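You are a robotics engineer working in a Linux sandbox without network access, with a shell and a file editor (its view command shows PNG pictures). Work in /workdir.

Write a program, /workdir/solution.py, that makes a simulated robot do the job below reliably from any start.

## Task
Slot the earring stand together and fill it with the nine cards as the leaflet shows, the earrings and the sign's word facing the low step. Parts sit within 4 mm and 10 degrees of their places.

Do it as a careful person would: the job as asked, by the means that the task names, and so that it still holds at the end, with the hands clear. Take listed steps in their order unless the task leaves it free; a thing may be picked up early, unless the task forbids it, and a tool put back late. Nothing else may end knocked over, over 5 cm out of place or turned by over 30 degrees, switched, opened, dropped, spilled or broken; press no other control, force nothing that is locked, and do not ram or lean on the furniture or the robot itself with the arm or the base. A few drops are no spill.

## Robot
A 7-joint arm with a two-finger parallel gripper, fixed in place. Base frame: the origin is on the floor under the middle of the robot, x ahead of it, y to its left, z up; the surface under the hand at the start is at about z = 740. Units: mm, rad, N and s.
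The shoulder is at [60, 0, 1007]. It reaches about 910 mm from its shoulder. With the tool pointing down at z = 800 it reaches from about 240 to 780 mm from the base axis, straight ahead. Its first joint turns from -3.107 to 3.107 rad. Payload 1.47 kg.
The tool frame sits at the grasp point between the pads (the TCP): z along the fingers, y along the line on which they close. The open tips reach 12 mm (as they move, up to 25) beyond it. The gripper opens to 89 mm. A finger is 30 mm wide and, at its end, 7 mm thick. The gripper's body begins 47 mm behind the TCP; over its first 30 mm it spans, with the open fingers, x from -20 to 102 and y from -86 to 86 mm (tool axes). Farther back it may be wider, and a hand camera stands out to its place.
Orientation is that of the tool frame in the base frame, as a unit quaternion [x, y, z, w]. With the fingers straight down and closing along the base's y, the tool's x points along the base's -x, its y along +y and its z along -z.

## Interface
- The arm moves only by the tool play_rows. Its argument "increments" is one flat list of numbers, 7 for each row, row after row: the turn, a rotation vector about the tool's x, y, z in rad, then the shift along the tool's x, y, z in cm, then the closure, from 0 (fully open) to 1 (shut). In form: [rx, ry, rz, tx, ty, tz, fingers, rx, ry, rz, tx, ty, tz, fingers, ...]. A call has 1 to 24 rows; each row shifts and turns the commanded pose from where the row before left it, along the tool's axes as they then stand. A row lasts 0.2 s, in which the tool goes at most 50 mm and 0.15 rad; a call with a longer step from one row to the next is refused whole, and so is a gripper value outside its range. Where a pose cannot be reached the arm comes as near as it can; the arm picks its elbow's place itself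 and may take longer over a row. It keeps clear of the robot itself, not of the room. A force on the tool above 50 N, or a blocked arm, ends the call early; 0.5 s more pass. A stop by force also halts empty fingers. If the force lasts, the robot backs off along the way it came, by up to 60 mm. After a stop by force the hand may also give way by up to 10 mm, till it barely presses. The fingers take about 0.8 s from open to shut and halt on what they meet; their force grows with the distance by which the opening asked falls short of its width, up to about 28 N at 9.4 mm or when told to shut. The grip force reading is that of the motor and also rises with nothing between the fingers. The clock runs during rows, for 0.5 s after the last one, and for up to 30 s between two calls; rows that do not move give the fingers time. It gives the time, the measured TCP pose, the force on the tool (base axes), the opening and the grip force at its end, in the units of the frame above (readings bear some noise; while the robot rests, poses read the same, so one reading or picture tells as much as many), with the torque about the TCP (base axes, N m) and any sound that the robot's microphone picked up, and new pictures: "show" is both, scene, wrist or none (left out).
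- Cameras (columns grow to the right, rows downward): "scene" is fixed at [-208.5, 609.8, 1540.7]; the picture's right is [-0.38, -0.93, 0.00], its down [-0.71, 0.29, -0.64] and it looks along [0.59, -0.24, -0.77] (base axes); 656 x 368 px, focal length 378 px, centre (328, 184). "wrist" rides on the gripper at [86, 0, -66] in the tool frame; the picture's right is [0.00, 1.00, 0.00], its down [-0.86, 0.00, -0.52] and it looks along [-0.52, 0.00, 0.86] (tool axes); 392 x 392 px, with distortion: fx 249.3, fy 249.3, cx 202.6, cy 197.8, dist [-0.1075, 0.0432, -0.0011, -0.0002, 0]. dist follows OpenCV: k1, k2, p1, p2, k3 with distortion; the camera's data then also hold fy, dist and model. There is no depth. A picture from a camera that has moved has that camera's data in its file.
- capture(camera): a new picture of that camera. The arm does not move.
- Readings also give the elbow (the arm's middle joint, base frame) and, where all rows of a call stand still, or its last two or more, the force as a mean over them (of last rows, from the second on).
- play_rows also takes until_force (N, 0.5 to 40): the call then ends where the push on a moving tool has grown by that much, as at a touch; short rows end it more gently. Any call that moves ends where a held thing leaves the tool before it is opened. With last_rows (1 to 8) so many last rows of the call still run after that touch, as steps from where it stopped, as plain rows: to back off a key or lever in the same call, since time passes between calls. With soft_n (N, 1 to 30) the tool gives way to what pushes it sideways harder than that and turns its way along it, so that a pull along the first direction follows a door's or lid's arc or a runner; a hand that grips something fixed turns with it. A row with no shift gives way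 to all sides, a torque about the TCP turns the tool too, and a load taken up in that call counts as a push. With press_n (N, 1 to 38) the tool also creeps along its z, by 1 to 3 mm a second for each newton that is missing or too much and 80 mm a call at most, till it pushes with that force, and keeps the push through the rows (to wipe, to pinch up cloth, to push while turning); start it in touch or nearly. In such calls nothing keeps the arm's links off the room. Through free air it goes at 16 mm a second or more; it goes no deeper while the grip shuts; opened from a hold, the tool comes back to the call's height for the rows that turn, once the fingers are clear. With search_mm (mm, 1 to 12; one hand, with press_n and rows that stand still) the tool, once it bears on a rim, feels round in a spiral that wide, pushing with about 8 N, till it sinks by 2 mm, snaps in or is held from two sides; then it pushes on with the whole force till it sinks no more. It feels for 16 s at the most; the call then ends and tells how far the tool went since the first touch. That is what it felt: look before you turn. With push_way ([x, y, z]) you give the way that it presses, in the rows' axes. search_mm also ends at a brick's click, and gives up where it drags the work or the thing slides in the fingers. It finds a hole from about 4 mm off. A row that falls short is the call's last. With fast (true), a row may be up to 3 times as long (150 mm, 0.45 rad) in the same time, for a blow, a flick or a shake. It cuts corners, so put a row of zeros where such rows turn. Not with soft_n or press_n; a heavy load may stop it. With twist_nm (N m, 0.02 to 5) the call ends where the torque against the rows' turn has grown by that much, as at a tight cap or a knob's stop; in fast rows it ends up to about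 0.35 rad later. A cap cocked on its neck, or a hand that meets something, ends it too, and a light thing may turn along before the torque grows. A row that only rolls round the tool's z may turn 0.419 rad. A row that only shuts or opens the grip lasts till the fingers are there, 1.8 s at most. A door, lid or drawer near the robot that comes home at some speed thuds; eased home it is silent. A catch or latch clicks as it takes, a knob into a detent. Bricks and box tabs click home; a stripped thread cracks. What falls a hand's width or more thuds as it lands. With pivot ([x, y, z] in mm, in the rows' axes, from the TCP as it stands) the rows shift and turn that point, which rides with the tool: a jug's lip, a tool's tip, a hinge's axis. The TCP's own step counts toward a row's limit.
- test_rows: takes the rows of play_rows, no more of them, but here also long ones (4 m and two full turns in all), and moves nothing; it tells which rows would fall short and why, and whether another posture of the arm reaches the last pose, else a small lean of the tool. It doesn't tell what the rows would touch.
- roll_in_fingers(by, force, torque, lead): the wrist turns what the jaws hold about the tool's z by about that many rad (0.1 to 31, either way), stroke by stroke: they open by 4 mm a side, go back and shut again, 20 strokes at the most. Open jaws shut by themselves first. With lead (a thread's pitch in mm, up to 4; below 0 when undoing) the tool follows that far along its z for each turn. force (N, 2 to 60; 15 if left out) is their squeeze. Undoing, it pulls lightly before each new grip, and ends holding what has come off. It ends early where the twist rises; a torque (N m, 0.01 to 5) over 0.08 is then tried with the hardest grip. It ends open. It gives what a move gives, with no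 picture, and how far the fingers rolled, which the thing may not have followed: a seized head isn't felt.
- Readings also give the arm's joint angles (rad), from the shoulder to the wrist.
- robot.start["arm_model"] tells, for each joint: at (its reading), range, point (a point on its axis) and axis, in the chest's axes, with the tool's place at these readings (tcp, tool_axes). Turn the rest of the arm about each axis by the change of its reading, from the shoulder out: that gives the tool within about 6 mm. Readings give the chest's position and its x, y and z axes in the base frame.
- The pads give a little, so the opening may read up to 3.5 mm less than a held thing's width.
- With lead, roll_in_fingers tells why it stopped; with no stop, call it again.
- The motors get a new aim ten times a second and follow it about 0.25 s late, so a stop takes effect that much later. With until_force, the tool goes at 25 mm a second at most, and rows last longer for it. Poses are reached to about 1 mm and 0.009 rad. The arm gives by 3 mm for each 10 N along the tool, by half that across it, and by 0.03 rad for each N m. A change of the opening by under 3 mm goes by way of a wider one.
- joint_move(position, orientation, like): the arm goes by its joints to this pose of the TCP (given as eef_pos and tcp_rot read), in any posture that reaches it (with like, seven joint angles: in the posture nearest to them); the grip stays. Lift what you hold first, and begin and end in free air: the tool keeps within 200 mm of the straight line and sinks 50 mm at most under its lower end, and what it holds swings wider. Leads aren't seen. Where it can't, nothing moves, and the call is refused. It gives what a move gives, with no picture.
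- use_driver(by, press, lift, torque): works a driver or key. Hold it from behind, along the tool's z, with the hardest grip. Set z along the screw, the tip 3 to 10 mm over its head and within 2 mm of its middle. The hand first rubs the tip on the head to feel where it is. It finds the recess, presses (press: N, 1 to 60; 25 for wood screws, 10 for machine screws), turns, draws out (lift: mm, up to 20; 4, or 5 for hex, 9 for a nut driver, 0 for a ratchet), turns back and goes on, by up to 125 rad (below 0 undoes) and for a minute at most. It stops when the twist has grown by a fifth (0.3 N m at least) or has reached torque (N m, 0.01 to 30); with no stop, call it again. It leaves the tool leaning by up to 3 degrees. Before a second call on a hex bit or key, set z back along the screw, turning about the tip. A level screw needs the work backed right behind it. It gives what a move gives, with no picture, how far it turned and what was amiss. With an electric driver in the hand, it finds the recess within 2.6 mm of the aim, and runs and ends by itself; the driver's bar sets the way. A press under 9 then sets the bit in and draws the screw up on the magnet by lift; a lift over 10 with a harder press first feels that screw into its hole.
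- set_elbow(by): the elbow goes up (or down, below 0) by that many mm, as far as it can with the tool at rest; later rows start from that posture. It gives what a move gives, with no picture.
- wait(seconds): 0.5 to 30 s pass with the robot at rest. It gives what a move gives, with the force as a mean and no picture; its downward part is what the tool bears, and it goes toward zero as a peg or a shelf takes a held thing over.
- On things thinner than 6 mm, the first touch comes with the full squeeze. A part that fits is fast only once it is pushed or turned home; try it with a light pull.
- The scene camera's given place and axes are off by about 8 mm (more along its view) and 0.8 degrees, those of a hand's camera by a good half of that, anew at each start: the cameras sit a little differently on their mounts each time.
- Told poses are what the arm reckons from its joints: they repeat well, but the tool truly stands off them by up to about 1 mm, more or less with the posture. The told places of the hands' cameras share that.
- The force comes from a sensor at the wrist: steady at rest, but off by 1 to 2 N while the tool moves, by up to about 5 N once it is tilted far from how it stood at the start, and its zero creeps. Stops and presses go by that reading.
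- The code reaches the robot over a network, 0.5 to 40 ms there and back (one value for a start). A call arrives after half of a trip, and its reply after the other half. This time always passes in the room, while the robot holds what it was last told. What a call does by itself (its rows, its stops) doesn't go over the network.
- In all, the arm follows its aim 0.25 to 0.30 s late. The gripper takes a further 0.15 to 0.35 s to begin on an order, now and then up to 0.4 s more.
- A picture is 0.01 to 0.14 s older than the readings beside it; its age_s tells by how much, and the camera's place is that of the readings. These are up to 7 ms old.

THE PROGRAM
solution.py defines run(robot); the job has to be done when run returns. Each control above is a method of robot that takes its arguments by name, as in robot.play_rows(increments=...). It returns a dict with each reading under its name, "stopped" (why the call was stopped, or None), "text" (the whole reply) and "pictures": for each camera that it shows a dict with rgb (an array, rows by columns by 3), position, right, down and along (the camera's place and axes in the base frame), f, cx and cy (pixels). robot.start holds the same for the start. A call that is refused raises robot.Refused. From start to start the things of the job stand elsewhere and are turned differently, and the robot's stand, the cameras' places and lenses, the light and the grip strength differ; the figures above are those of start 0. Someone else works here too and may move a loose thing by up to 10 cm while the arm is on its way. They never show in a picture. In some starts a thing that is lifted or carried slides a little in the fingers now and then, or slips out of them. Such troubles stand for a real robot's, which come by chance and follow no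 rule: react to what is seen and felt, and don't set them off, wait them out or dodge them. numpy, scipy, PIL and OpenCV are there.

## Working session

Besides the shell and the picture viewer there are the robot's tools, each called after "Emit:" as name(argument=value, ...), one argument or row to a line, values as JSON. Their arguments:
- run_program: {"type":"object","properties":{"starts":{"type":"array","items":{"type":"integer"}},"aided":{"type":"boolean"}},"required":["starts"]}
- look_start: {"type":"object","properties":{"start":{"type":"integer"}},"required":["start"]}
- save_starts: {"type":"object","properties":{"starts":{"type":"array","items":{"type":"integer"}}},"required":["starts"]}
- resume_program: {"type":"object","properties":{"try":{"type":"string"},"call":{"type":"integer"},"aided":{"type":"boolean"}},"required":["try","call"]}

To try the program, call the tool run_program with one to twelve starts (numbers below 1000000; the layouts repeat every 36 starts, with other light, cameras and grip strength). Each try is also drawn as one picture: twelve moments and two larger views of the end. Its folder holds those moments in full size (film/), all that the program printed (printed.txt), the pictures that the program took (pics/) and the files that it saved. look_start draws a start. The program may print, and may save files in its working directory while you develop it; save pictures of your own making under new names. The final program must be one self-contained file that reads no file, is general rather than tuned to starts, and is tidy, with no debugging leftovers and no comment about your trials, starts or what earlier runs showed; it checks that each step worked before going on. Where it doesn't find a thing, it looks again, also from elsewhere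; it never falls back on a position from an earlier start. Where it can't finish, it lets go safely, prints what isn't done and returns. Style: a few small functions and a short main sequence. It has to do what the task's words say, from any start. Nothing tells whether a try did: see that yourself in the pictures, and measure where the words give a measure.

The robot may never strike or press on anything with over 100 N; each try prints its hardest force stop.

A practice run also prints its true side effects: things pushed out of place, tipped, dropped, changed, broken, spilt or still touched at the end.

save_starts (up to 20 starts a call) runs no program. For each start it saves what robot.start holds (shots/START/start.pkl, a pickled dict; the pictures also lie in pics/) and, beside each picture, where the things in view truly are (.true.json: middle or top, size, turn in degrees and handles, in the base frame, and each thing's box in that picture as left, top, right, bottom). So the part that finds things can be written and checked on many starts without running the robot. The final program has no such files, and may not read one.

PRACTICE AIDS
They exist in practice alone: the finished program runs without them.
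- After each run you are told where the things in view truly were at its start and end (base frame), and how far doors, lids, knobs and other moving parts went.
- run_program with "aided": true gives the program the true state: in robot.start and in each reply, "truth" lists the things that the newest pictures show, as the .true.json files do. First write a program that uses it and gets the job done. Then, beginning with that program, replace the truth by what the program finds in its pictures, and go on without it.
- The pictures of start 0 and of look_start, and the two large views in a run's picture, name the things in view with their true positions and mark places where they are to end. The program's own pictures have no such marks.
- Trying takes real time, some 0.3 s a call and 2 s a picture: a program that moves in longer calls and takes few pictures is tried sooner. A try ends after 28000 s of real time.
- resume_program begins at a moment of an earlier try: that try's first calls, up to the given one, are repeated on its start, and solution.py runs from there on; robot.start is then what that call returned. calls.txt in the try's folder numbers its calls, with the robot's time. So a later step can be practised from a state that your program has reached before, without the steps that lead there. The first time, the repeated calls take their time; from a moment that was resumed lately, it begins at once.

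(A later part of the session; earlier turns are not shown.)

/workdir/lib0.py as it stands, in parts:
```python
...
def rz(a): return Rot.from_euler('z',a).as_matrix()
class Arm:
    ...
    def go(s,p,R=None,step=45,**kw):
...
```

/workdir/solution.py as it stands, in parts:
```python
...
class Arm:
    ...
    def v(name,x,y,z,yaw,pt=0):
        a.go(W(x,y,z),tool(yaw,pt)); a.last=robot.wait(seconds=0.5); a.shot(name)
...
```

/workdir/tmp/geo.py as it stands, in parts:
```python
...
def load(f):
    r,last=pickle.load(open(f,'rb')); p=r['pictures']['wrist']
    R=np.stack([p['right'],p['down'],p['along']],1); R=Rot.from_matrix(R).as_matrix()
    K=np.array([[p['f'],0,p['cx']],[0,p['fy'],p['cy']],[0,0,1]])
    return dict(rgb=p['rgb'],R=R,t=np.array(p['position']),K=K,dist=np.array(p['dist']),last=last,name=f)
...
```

View /workdir/tmp/v.png

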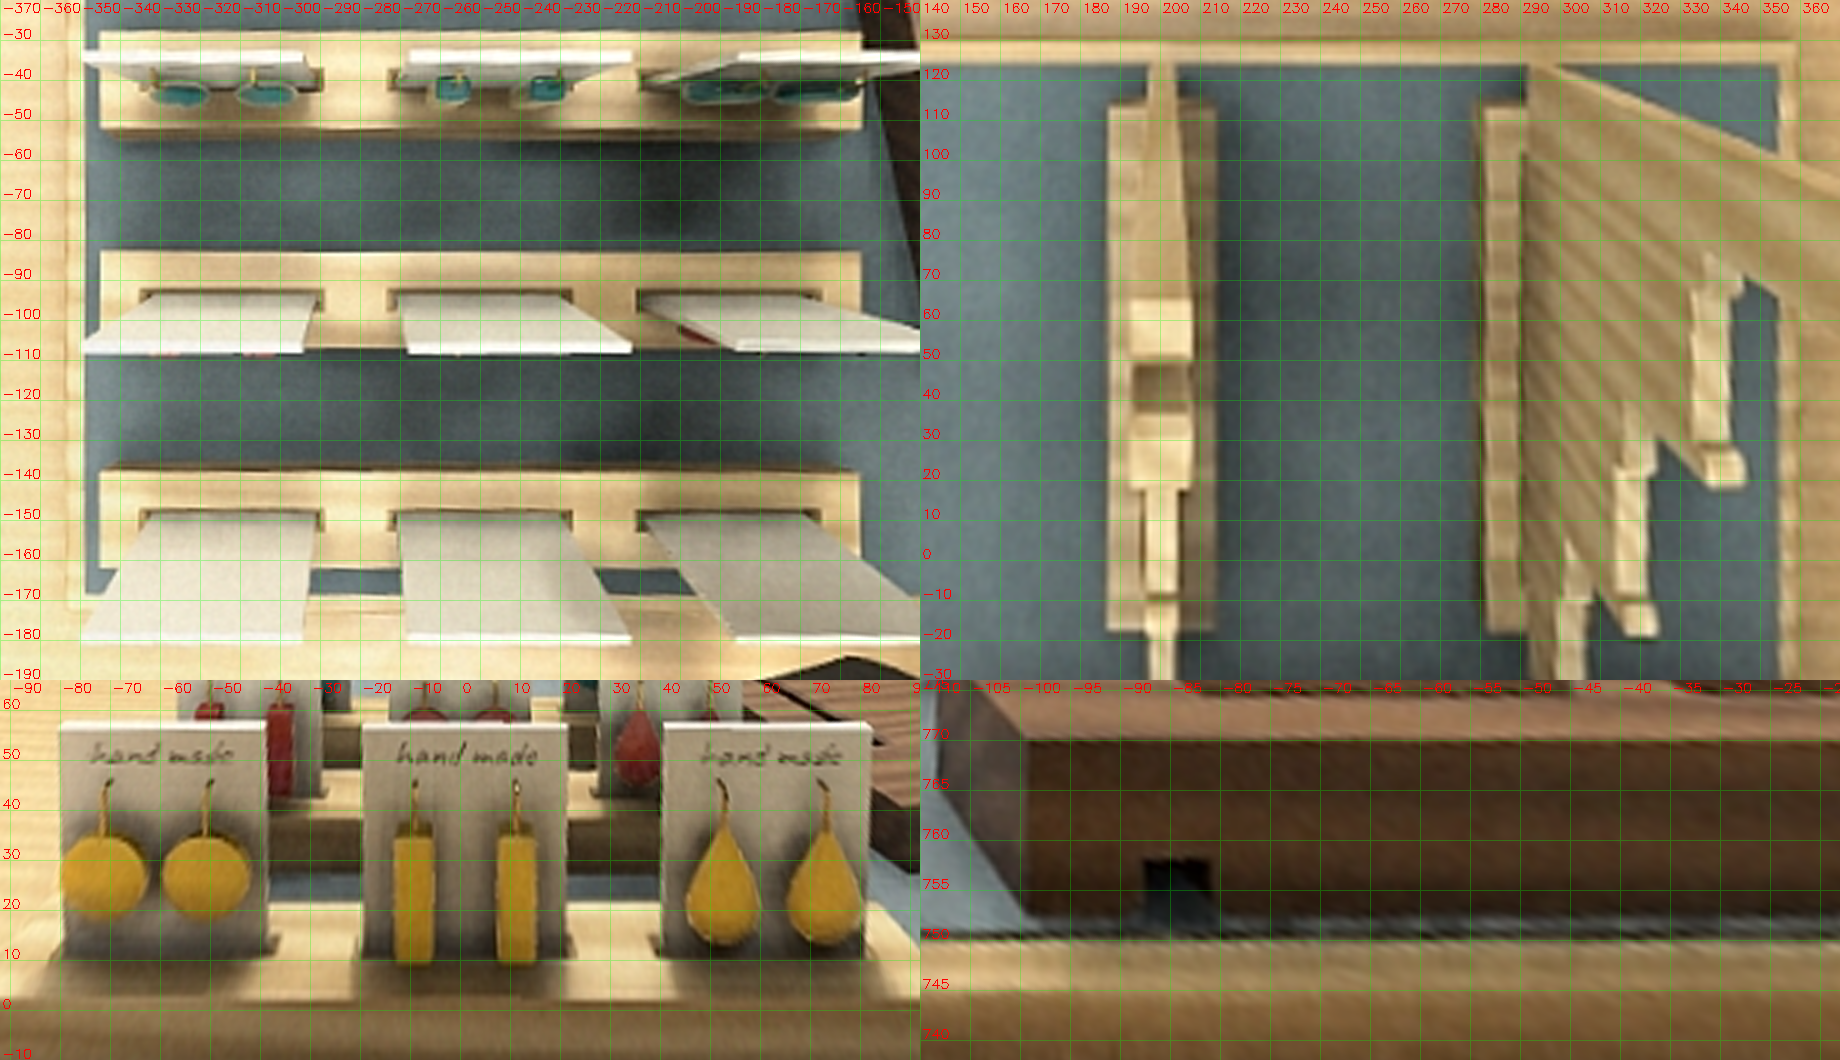

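View /workdir/tmp/v1.png

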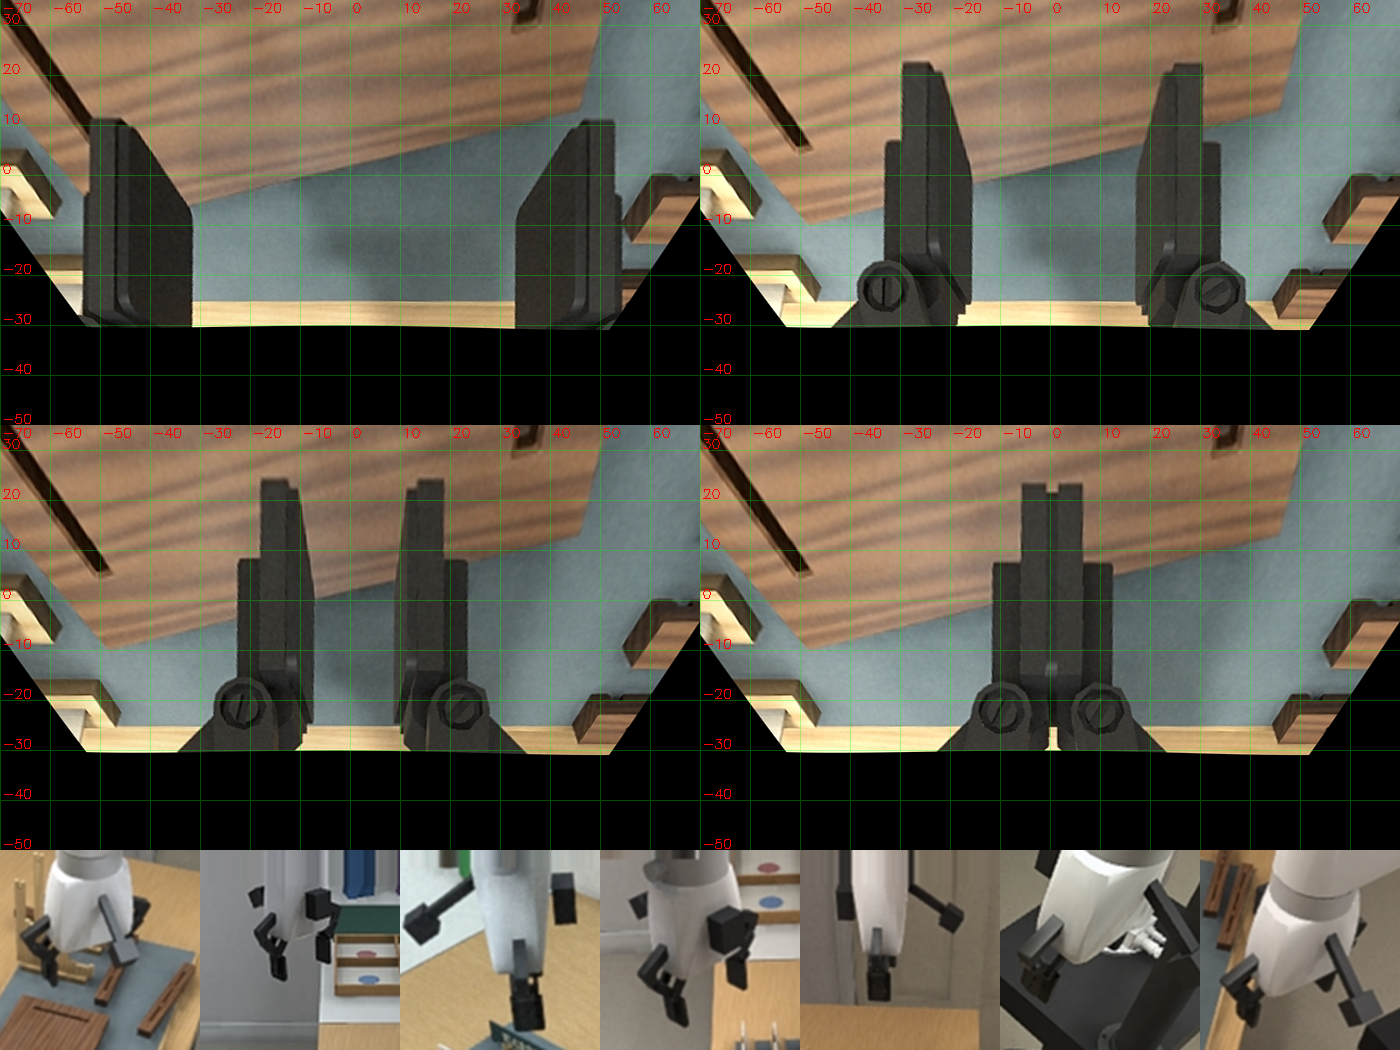

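```bash
cd /workdir; cat > tmp/lf.py <<'E'
import pickle, numpy as np, cv2, json
ims=[]
for s in range(36):
    t=json.load(open(f'shots/{s}/pics/000_scene.true.json'))['things']
    sg=[x for x in t if 'sign' in x['name']][0]
    a=np.radians(sg['yaw']); R=np.array([[np.cos(a),-np.sin(a),0],[np.sin(a),np.cos(a),0],[0,0,1]])
    o=np.array(sg['centre'])-R@np.array([-240,65,773])
    d=pickle.load(open(f'shots/{s}/start.pkl','rb'))['pictures']['scene']
    X,Y=np.meshgrid(np.arange(-50,130,.75),np.arange(170,0,-.75))
    P=np.stack([X,180+Y*.5,740+Y*.866],-1)@R.T+o-d['position']
    z=P@d['along']; u=P@d['right']/z*d['f']+d['cx']; v=P@d['down']/z*d['f']+d['cy']
    im=cv2.remap(d['rgb'][...,::-1].copy(),u.astype('f4'),v.astype('f4'),cv2.INTER_CUBIC).astype(float)
    im/=np.percentile(im.reshape(-1,3),85,axis=0)/220
    g=im.mean(2,keepdims=True); im=np.clip(g+(im-g)*3,0,255).astype('u1'); cv2.putText(im,str(s),(3,15),0,.6,(0,0,255),2); ims.append(im)
cv2.imwrite('tmp/v.png',np.vstack([np.hstack(ims[i:i+6]) for i in range(0,36,6)]))
E
python3 tmp/lf.py
cp lib0.py solution.py; cat >> solution.py <<'E'
def run(robot):
    a=Arm(robot)
    B=rz(np.radians(-45)); o=np.array([325.3,473.8,0])
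    R=B@rz(np.pi)@np.diag([1,-1,-1.])
    a.go(o+[0,0,1000],R)
    p0=np.array(a.last['eef_pos'])
    def step(d,r=(0,0,0),n=1,**kw):
        l=robot.play_rows(increments=[*r,*(np.array(d)/10),0.0]*n,**kw)
        print(d,r,n,(R.T@(np.array(l['eef_pos'])-p0)).round(2),Rot.from_matrix(R.T@Rot.from_quat(l['tcp_rot']).as_matrix()).as_rotvec().round(4),l['force'],l['time'])
    step([0,0,0]);step([0,0,0],n=5)
    for ax in range(3):
        for s in [1,1,1,1,-1,-1,-1,-1,-1,-1]: step((np.eye(3)[ax]*.4*s).tolist())
    for s in [1,1,1,1,-1,-1,-1,-1,-1,-1]: step([0,0,0],(0.002*s,0,0))
    print(robot.test_rows(increments=[0,0,0,0,-40,0,0, 0,0,0,0,40,0,0]))
    print(robot.test_rows(increments=[0,0,0,0,4,0,0]))
E
```

```text
(no output)
```

View /workdir/tmp/v.png

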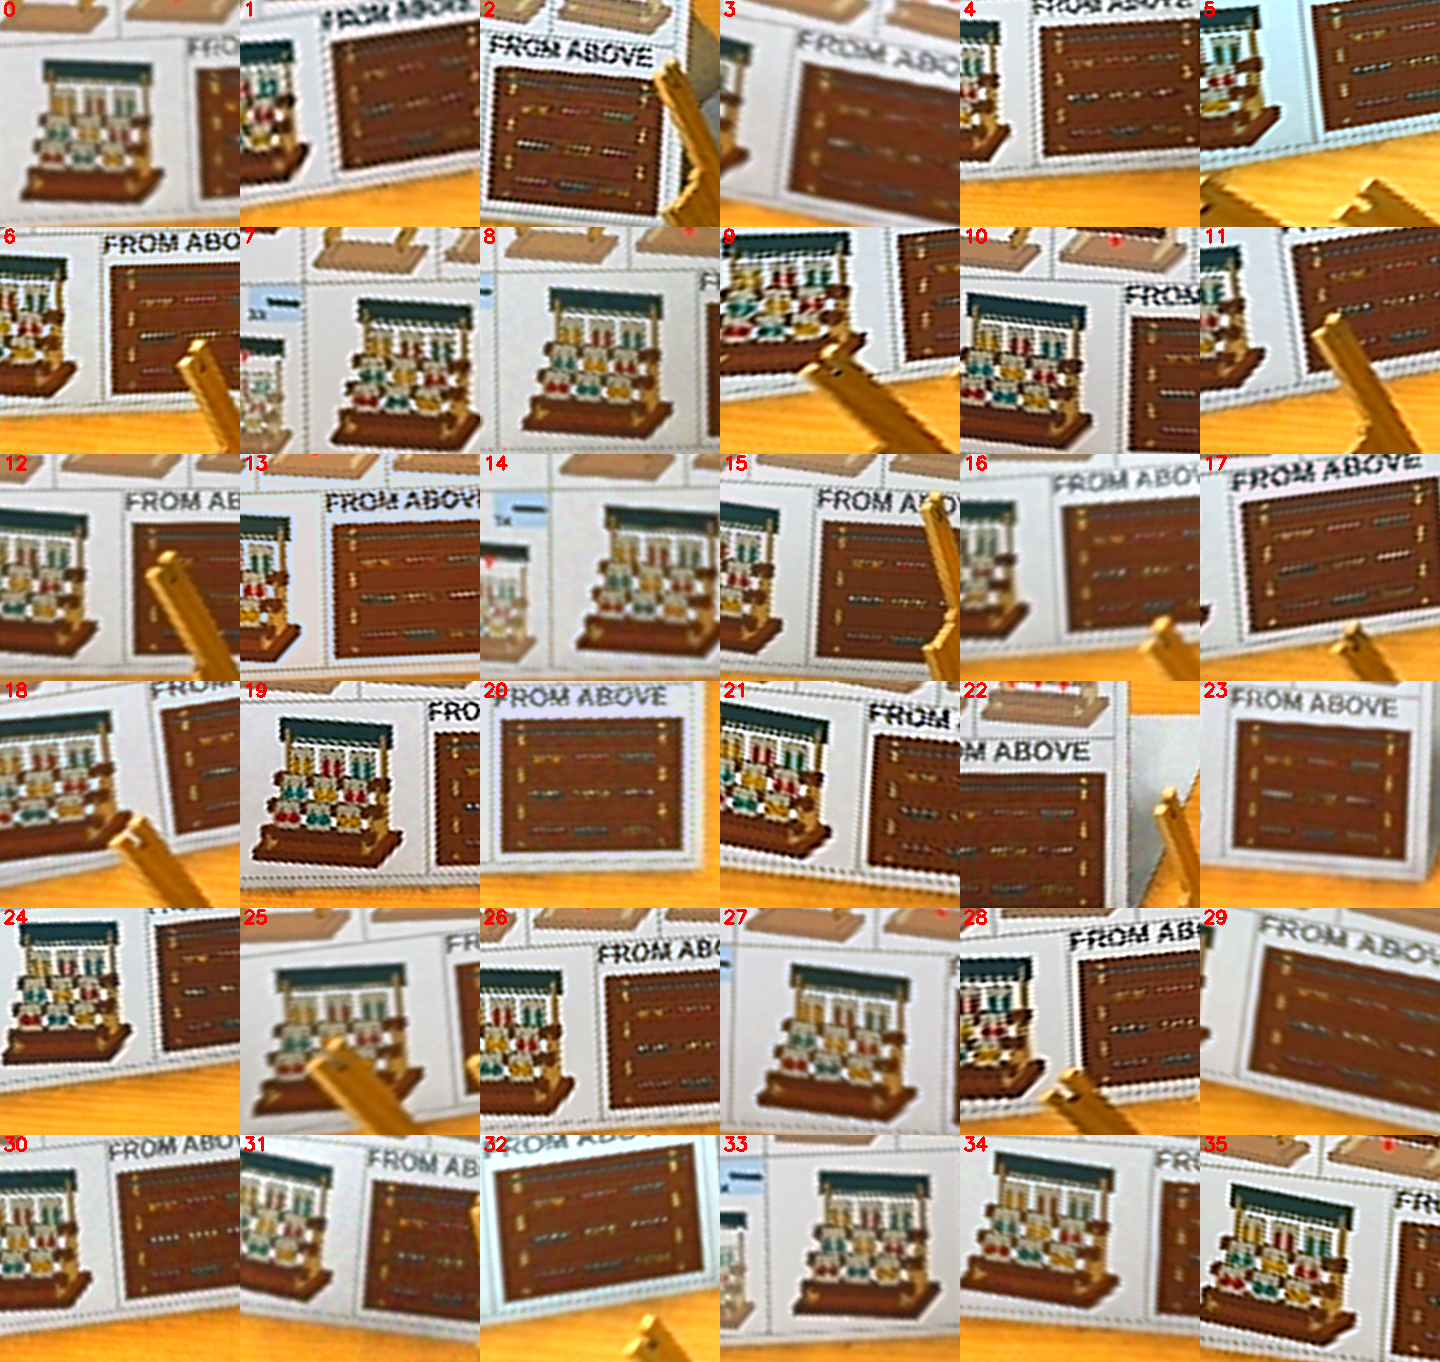

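Emit:
run_program(
  starts=[8],
)

```text
start 8: the program ran to its end; ended at 36 s after 45 calls; force stops 0; side effects: none; picture: runs/006_start8/film.png
truly, at the start (base frame, mm): stepped side middle [504.0, 370.0, 847.0], turned -45.0 degrees; stepped side middle [568.0, 306.0, 847.0], turned -45.0 degrees; slotted rail middle [385.0, 187.0, 761.0], turned -45.0 degrees; red disc earring card middle [77.0, 579.0, 786.0], turned -45.0 degrees; teal disc earring card middle [160.0, 574.0, 786.0], turned -45.0 degrees; yellow disc earring card middle [-5.0, 584.0, 786.0], turned -45.0 degrees; slotted rail middle [424.0, 226.0, 761.0], turned -45.0 degrees; teal drop earring card middle [72.0, 662.0, 786.0], turned -45.0 degrees; yellow drop earring card middle [82.0, 496.0, 786.0], turned -45.0 degrees; red drop earring card middle [121.0, 535.0, 786.0], turned -45.0 degrees; slotted rail middle [462.0, 264.0, 761.0], turned -45.0 degrees; yellow bar earring card middle [38.0, 540.0, 786.0], turned -45.0 degrees; red bar earring card middle [33.0, 623.0, 786.0], turned -45.0 degrees; teal bar earring card middle [116.0, 618.0, 786.0], turned -45.0 degrees; earrings sign middle [202.0, 689.0, 773.0], turned -45.0 degrees; earring stand base middle [325.0, 474.0, 761.0], turned -45.0 degrees
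truly, at the end (base frame, mm): stepped side middle [504.0, 370.0, 847.0], turned -45.0 degrees; stepped side middle [568.0, 306.0, 847.0], turned -45.0 degrees; slotted rail middle [385.0, 187.0, 761.0], turned -45.0 degrees; red disc earring card middle [77.0, 579.0, 786.0], turned -45.0 degrees; teal disc earring card middle [160.0, 574.0, 786.0], turned -45.0 degrees; yellow disc earring card middle [-5.0, 584.0, 786.0], turned -45.0 degrees; slotted rail middle [424.0, 226.0, 761.0], turned -45.0 degrees; teal drop earring card middle [72.0, 662.0, 786.0], turned -45.0 degrees; yellow drop earring card middle [82.0, 496.0, 786.0], turned -45.0 degrees; red drop earring card middle [121.0, 535.0, 786.0], turned -45.0 degrees; slotted rail middle [462.0, 264.0, 761.0], turned -45.0 degrees; yellow bar earring card middle [38.0, 540.0, 786.0], turned -45.0 degrees; red bar earring card middle [33.0, 623.0, 786.0], turned -45.0 degrees; teal bar earring card middle [116.0, 618.0, 786.0], turned -45.0 degrees; earrings sign middle [202.0, 689.0, 773.0], turned -45.0 degrees; earring stand base middle [325.0, 474.0, 761.0], turned -45.0 degrees
 (0, 0, 0) 1 [-1.41  0.42  0.2 ] [-0.0034 -0.0029 -0.0058] [0.0, 0.0, -0.1] 17.5
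[-0.0, -0.4, -0.0] (0, 0, 0) 1 [-1.41  0.42  0.2 ] [-0.0034 -0.0029 -0.004 ] [0.0, -0.1, -0.1] 18.3
[-0.0, -0.4, -0.0] (0, 0, 0) 1 [-1.2  -1.06  0.1 ] [-0.0034 -0.0029 -0.0058] [-0.3, 0.2, -0.2] 19.1
[-0.0, -0.4, -0.0] (0, 0, 0) 1 [-1.27 -0.99  0.1 ] [-0.0034 -0.0029 -0.0058] [-0.1, 0.3, -0.1] 19.9
[0.0, 0.0, 0.4] (0, 0, 0) 1 [-1.27 -0.99  0.1 ] [-0.0034 -0.0029 -0.0058] [-0.1, 0.2, -0.1] 20.6
[0.0, 0.0, 0.4] (0, 0, 0) 1 [-1.27 -0.85  1.3 ] [-0.0034 -0.0029 -0.0058] [-0.2, 0.2, -0.1] 21.4
[0.0, 0.0, 0.4] (0, 0, 0) 1 [-1.27 -0.85  1.4 ] [-0.0034 -0.0029 -0.0058] [-0.1, 0.2, 0.0] 22.2
[0.0, 0.0, 0.4] (0, 0, 0) 1 [-1.27 -0.85  1.3 ] [-0.0034 -0.0029 -0.004 ] [-0.2, 0.2, 0.0] 23.0
[-0.0, -0.0, -0.4] (0, 0, 0) 1 [-1.27 -0.85  1.3 ] [-0.0034 -0.0029 -0.0058] [-0.2, 0.3, 0.0] 23.8
[-0.0, -0.0, -0.4] (0, 0, 0) 1 [-1.27 -0.85  1.3 ] [-0.0034 -0.0029 -0.0058] [-0.2, 0.2, -0.1] 24.6
[-0.0, -0.0, -0.4] (0, 0, 0) 1 [-1.2  -1.06  0.1 ] [-0.0034 -0.0029 -0.004 ] [-0.2, 0.2, -0.2] 25.4
[-0.0, -0.0, -0.4] (0, 0, 0) 1 [-1.2  -1.06  0.1 ] [-0.0034 -0.0029 -0.0058] [-0.1, 0.3, -0.2] 26.1
[-0.0, -0.0, -0.4] (0, 0, 0) 1 [-1.2  -1.06  0.1 ] [-0.0034 -0.0029 -0.004 ] [-0.1, 0.1, -0.2] 26.9
[-0.0, -0.0, -0.4] (0, 0, 0) 1 [-1.27 -0.57 -0.9 ] [-0.0034 -0.0029 -0.0058] [-0.1, 0.2, 0.0] 27.7
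[0, 0, 0] (0.002, 0, 0) 1 [-1.27 -0.57 -0.9 ] [-0.0034 -0.0029 -0.0058] [-0.1, 0.2, 0.0] 28.5
[0, 0, 0] (0.002, 0, 0) 1 [-1.34 -0.49 -0.9 ] [ 0.0015  0.0037 -0.0058] [0.0, 0.2, -0.1] 29.3
[0, 0, 0] (0.002, 0, 0) 1 [-1.34 -0.49 -0.9 ] [ 0.0015  0.0037 -0.0058] [0.0, 0.3, -0.2] 30.1
[0, 0, 0] (0.002, 0, 0) 1 [-1.27 -0.57 -0.9 ] [ 0.0092 -0.0038 -0.0058] [0.0, 0.3, 0.1] 30.9
[0, 0, 0] (-0.002, 0, 0) 1 [-1.27 -0.42 -0.9 ] [ 0.0092 -0.0038 -0.004 ] [-0.2, 0.1, 0.0] 31.6
[0, 0, 0] (-0.002, 0, 0) 1 [-1.27 -0.42 -0.9 ] [ 0.0092 -0.0038 -0.004 ] [-0.1, 0.1, 0.0] 32.4
[0, 0, 0] (-0.002, 0, 0) 1 [-1.34 -0.35 -0.9 ] [ 0.0015  0.0037 -0.0058] [-0.1, 0.1, -0.1] 33.2
[0, 0, 0] (-0.002, 0, 0) 1 [-1.34 -0.49 -0.9 ] [ 0.0008  0.0018 -0.004 ] [0.0, 0.0, 0.0] 34.0
[0, 0, 0] (-0.002, 0, 0) 1 [-1.34 -0.49 -0.9 ] [ 0.0008  0.0018 -0.004 ] [0.0, 0.1, 0.1] 34.8
[0, 0, 0] (-0.002, 0, 0) 1 [-1.27 -0.57 -0.9 ] [-0.0034 -0.0029 -0.0058] [0.0, 0.0, 0.0] 35.6
{'stopped': None, 'text': 'every row is in reach', 'every row is in reach': '', 'pictures': {}}
{'stopped': None, 'text': 'every row is in reach', 'every row is in reach': '', 'pictures': {}}
```

```bash
cd /workdir; head -22 runs/006_start8/printed.txt | cut -c1-110; cp lib0.py solution.py; cat >> solution.py <<'E'
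def run(robot):
    a=Arm(robot)
    B=rz(np.radians(-45)); o=np.array([325.3,473.8,0])
    R=B@rz(np.pi)@np.diag([1,-1,-1.])
    a.go(o+[0,0,900],R)
    p0=np.array(a.last['eef_pos']); C=np.zeros(6); log=[]
    def step(tag,rows,**kw):
        inc=[]
        for r in rows: inc+=[*r[3:],*(np.array(r[:3])/10),0.0]; C[:]+=r
        l=robot.play_rows(increments=[float(x) for x in inc],**kw)
        e=np.r_[R.T@(np.array(l['eef_pos'])-p0),Rot.from_matrix(R.T@Rot.from_quat(l['tcp_rot']).as_matrix()).as_rotvec()]-C
        log.append((tag,e))
    g=np.random.default_rng(0); Z=np.zeros(6); z=np.eye(6)[2]; rx=np.eye(6)[3]; r_z=np.eye(6)[5]
    def d(): return g.normal(size=6)*[.5,.5,.5,.003,.003,.003]
    for i in range(8): step('plain',[d()])
    for i in range(8): step('zbump3',[d()-3*z,3*z,Z])
    for i in range(8): step('zbump3wait',[d()-3*z,Z,3*z,Z])
    for i in range(8): step('zbump8',[d()-8*z,4*z,4*z,Z])
    for i in range(8): step('rzbump',[d()-.03*r_z,.03*r_z,Z])
    for i in range(8): step('both',[d()-.03*r_z-3*z,.03*r_z+3*z,Z])
    for i in range(8): step('long',[d()-15*z]+[2.5*z]*6+[Z])
    for i in range(8): step('slow',[d()-8*z]+[z]*8+[Z],until_force=8)
    for t in dict(log):
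        e=np.array([x for k,x in log if k==t]); print(t,(e.mean(0)*[1,1,1,1e3,1e3,1e3]).round(2),(e.std(0)*[1,1,1,1e3,1e3,1e3]).round(2))
E
```

```text
go [ 325.3  473.8 1000. ] err [-0.3  0.4 -0.2] [-0.0023 -0.0055  0.0014] None [0.993, 0.23, 0.08, 1.662, -0.02
[0, 0, 0] (0, 0, 0) 1 [-0.21 -0.49  0.1 ] [-0.0034 -0.0029 -0.004 ] [-0.1, 0.1, -0.2] 2.6
[0, 0, 0] (0, 0, 0) 5 [-0.21 -0.49  0.1 ] [-0.0034 -0.0029 -0.004 ] [-0.2, 0.0, -0.1] 4.2
[0.4, 0.0, 0.0] (0, 0, 0) 1 [-0.21 -0.49  0.1 ] [-0.0034 -0.0029 -0.0058] [-0.1, 0.0, -0.3] 4.9
[0.4, 0.0, 0.0] (0, 0, 0) 1 [-0.21 -0.49  0.1 ] [-0.0034 -0.0029 -0.004 ] [-0.1, -0.1, -0.2] 5.7
[0.4, 0.0, 0.0] (0, 0, 0) 1 [ 1.13 -0.14  0.2 ] [-0.0034 -0.0029 -0.0058] [-0.2, 0.0, -0.2] 6.5
[0.4, 0.0, 0.0] (0, 0, 0) 1 [ 0.92 -0.07  0.1 ] [-0.0034 -0.0029 -0.0058] [-0.1, -0.2, -0.1] 7.3
[-0.4, -0.0, -0.0] (0, 0, 0) 1 [ 0.85 -0.    0.1 ] [-0.0034 -0.0029 -0.0058] [0.0, -0.1, -0.1] 8.1
[-0.4, -0.0, -0.0] (0, 0, 0) 1 [ 0.92 -0.07  0.1 ] [-0.0034 -0.0029 -0.0058] [-0.2, 0.1, 0.0] 8.9
[-0.4, -0.0, -0.0] (0, 0, 0) 1 [-0.78 -0.07  0.  ] [-0.0034 -0.0029 -0.004 ] [-0.5, 0.0, 0.0] 9.7
[-0.4, -0.0, -0.0] (0, 0, 0) 1 [-0.57 -0.14  0.  ] [-0.0034 -0.0029 -0.004 ] [-0.2, 0.2, -0.2] 10.4
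[-0.4, -0.0, -0.0] (0, 0, 0) 1 [-0.57 -0.14  0.  ] [-0.0034 -0.0029 -0.0058] [-0.2, 0.1, -0.2] 11.2
[-0.4, -0.0, -0.0] (0, 0, 0) 1 [-0.57 -0.14  0.  ] [-0.0034 -0.0029 -0.0058] [0.0, 0.2, 0.0] 12.0
[0.0, 0.4, 0.0] (0, 0, 0) 1 [-1.63  0.49  0.  ] [-0.0034 -0.0029 -0.004 ] [-0.4, 0.3, 0.0] 12.8
[0.0, 0.4, 0.0] (0, 0, 0) 1 [-1.48  0.49  0.  ] [-0.0034 -0.0029 -0.0058] [-0.1, 0.3, 0.0] 13.6
[0.0, 0.4, 0.0] (0, 0, 0) 1 [-1.41  0.42  0.  ] [-0.0034 -0.0029 -0.0058] [-0.2, 0.2, -0.1] 14.4
[0.0, 0.4, 0.0] (0, 0, 0) 1 [-1.56  1.98  0.1 ] [-0.0034 -0.0029 -0.0058] [-0.1, 0.3, 0.1] 15.2
[-0.0, -0.4, -0.0] (0, 0, 0) 1 [-0.64  1.06  0.1 ] [-0.0034 -0.0029 -0.0058] [-0.1, 0.1, -0.2] 15.9
[-0.0, -0.4, -0.0] (0, 0, 0) 1 [-1.48  0.49  0.2 ] [-0.0034 -0.0029 -0.004 ] [0.1, 0.1, -0.1] 16.7
[-0.0, -0.4, -0.0] (0, 0, 0) 1 [-1.41  0.42  0.2 ] [-0.0034 -0.0029 -0.0058] [0.0, 0.0, -0.1] 17.5
[-0.0, -0.4, -0.0] (0, 0, 0) 1 [-1.41  0.42  0.2 ] [-0.0034 -0.0029 -0.004 ] [0.0, -0.1, -0.1] 18.3
[-0.0, -0.4, -0.0] (0, 0, 0) 1 [-1.2  -1.06  0.1 ] [-0.0034 -0.0029 -0.0058] [-0.3, 0.2, -0.2] 19.1
```

Emit:
run_program(
  starts=[8],
  aided=true,
)

```text
start 8: the program ran to its end; ended at 98 s after 65 calls; force stops 0; side effects: none; picture: runs/007_start8/film.png
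truly, at the start (base frame, mm): stepped side middle [504.0, 370.0, 847.0], turned -45.0 degrees; stepped side middle [568.0, 306.0, 847.0], turned -45.0 degrees; slotted rail middle [385.0, 187.0, 761.0], turned -45.0 degrees; red disc earring card middle [77.0, 579.0, 786.0], turned -45.0 degrees; teal disc earring card middle [160.0, 574.0, 786.0], turned -45.0 degrees; yellow disc earring card middle [-5.0, 584.0, 786.0], turned -45.0 degrees; slotted rail middle [424.0, 226.0, 761.0], turned -45.0 degrees; teal drop earring card middle [72.0, 662.0, 786.0], turned -45.0 degrees; yellow drop earring card middle [82.0, 496.0, 786.0], turned -45.0 degrees; red drop earring card middle [121.0, 535.0, 786.0], turned -45.0 degrees; slotted rail middle [462.0, 264.0, 761.0], turned -45.0 degrees; yellow bar earring card middle [38.0, 540.0, 786.0], turned -45.0 degrees; red bar earring card middle [33.0, 623.0, 786.0], turned -45.0 degrees; teal bar earring card middle [116.0, 618.0, 786.0], turned -45.0 degrees; earrings sign middle [202.0, 689.0, 773.0], turned -45.0 degrees; earring stand base middle [325.0, 474.0, 761.0], turned -45.0 degrees
truly, at the end (base frame, mm): stepped side middle [504.0, 370.0, 847.0], turned -45.0 degrees; stepped side middle [568.0, 306.0, 847.0], turned -45.0 degrees; slotted rail middle [385.0, 187.0, 761.0], turned -45.0 degrees; red disc earring card middle [77.0, 579.0, 786.0], turned -45.0 degrees; teal disc earring card middle [160.0, 574.0, 786.0], turned -45.0 degrees; yellow disc earring card middle [-5.0, 584.0, 786.0], turned -45.0 degrees; slotted rail middle [424.0, 226.0, 761.0], turned -45.0 degrees; teal drop earring card middle [72.0, 662.0, 786.0], turned -45.0 degrees; yellow drop earring card middle [82.0,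 496.0, 786.0], turned -45.0 degrees; red drop earring card middle [121.0, 535.0, 786.0], turned -45.0 degrees; slotted rail middle [462.0, 264.0, 761.0], turned -45.0 degrees; yellow bar earring card middle [38.0, 540.0, 786.0], turned -45.0 degrees; red bar earring card middle [33.0, 623.0, 786.0], turned -45.0 degrees; teal bar earring card middle [116.0, 618.0, 786.0], turned -45.0 degrees; earrings sign middle [202.0, 689.0, 773.0], turned -45.0 degrees; earring stand base middle [325.0, 474.0, 761.0], turned -45.0 degrees
go [325.3 473.8 900. ] err [-0.4 -0.2  0.1] [ 0.0008  0.0018 -0.0005] None [0.991, 0.307, 0.075, 1.847, -0.024, 0.99, -1.278] [-0.4, 0.2, 0.0] 1.8
plain [-0.2   0.12  0.2   0.63  0.31 -1.25] [0.24 0.26 0.28 2.44 2.04 1.72]
zbump3 [-0.16  0.28  0.46  1.96  0.21  0.51] [0.24 0.32 0.35 2.8  1.82 2.88]
zbump3wait [-0.14  0.33  0.19  0.35 -0.61 -1.09] [0.22 0.38 0.26 3.21 2.12 2.27]
zbump8 [-0.03  0.33  0.37  1.69 -0.81 -0.68] [0.33 0.15 0.21 2.68 2.41 2.2 ]
rzbump [-0.16  0.39  0.4  -0.7  -3.46 -1.15] [0.16 0.4  0.26 2.08 1.71 1.92]
both [-0.06  0.38  0.17 -1.04 -1.72 -1.34] [0.25 0.23 0.17 1.62 2.45 2.02]
long [-0.21  0.46  0.26 -0.51 -1.11  1.69] [0.25 0.19 0.25 2.68 1.23 3.59]
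slow [-0.09  0.34  0.53  1.87  0.73  1.88] [0.29 0.22 0.28 2.52 1.22 1.4 ]
```

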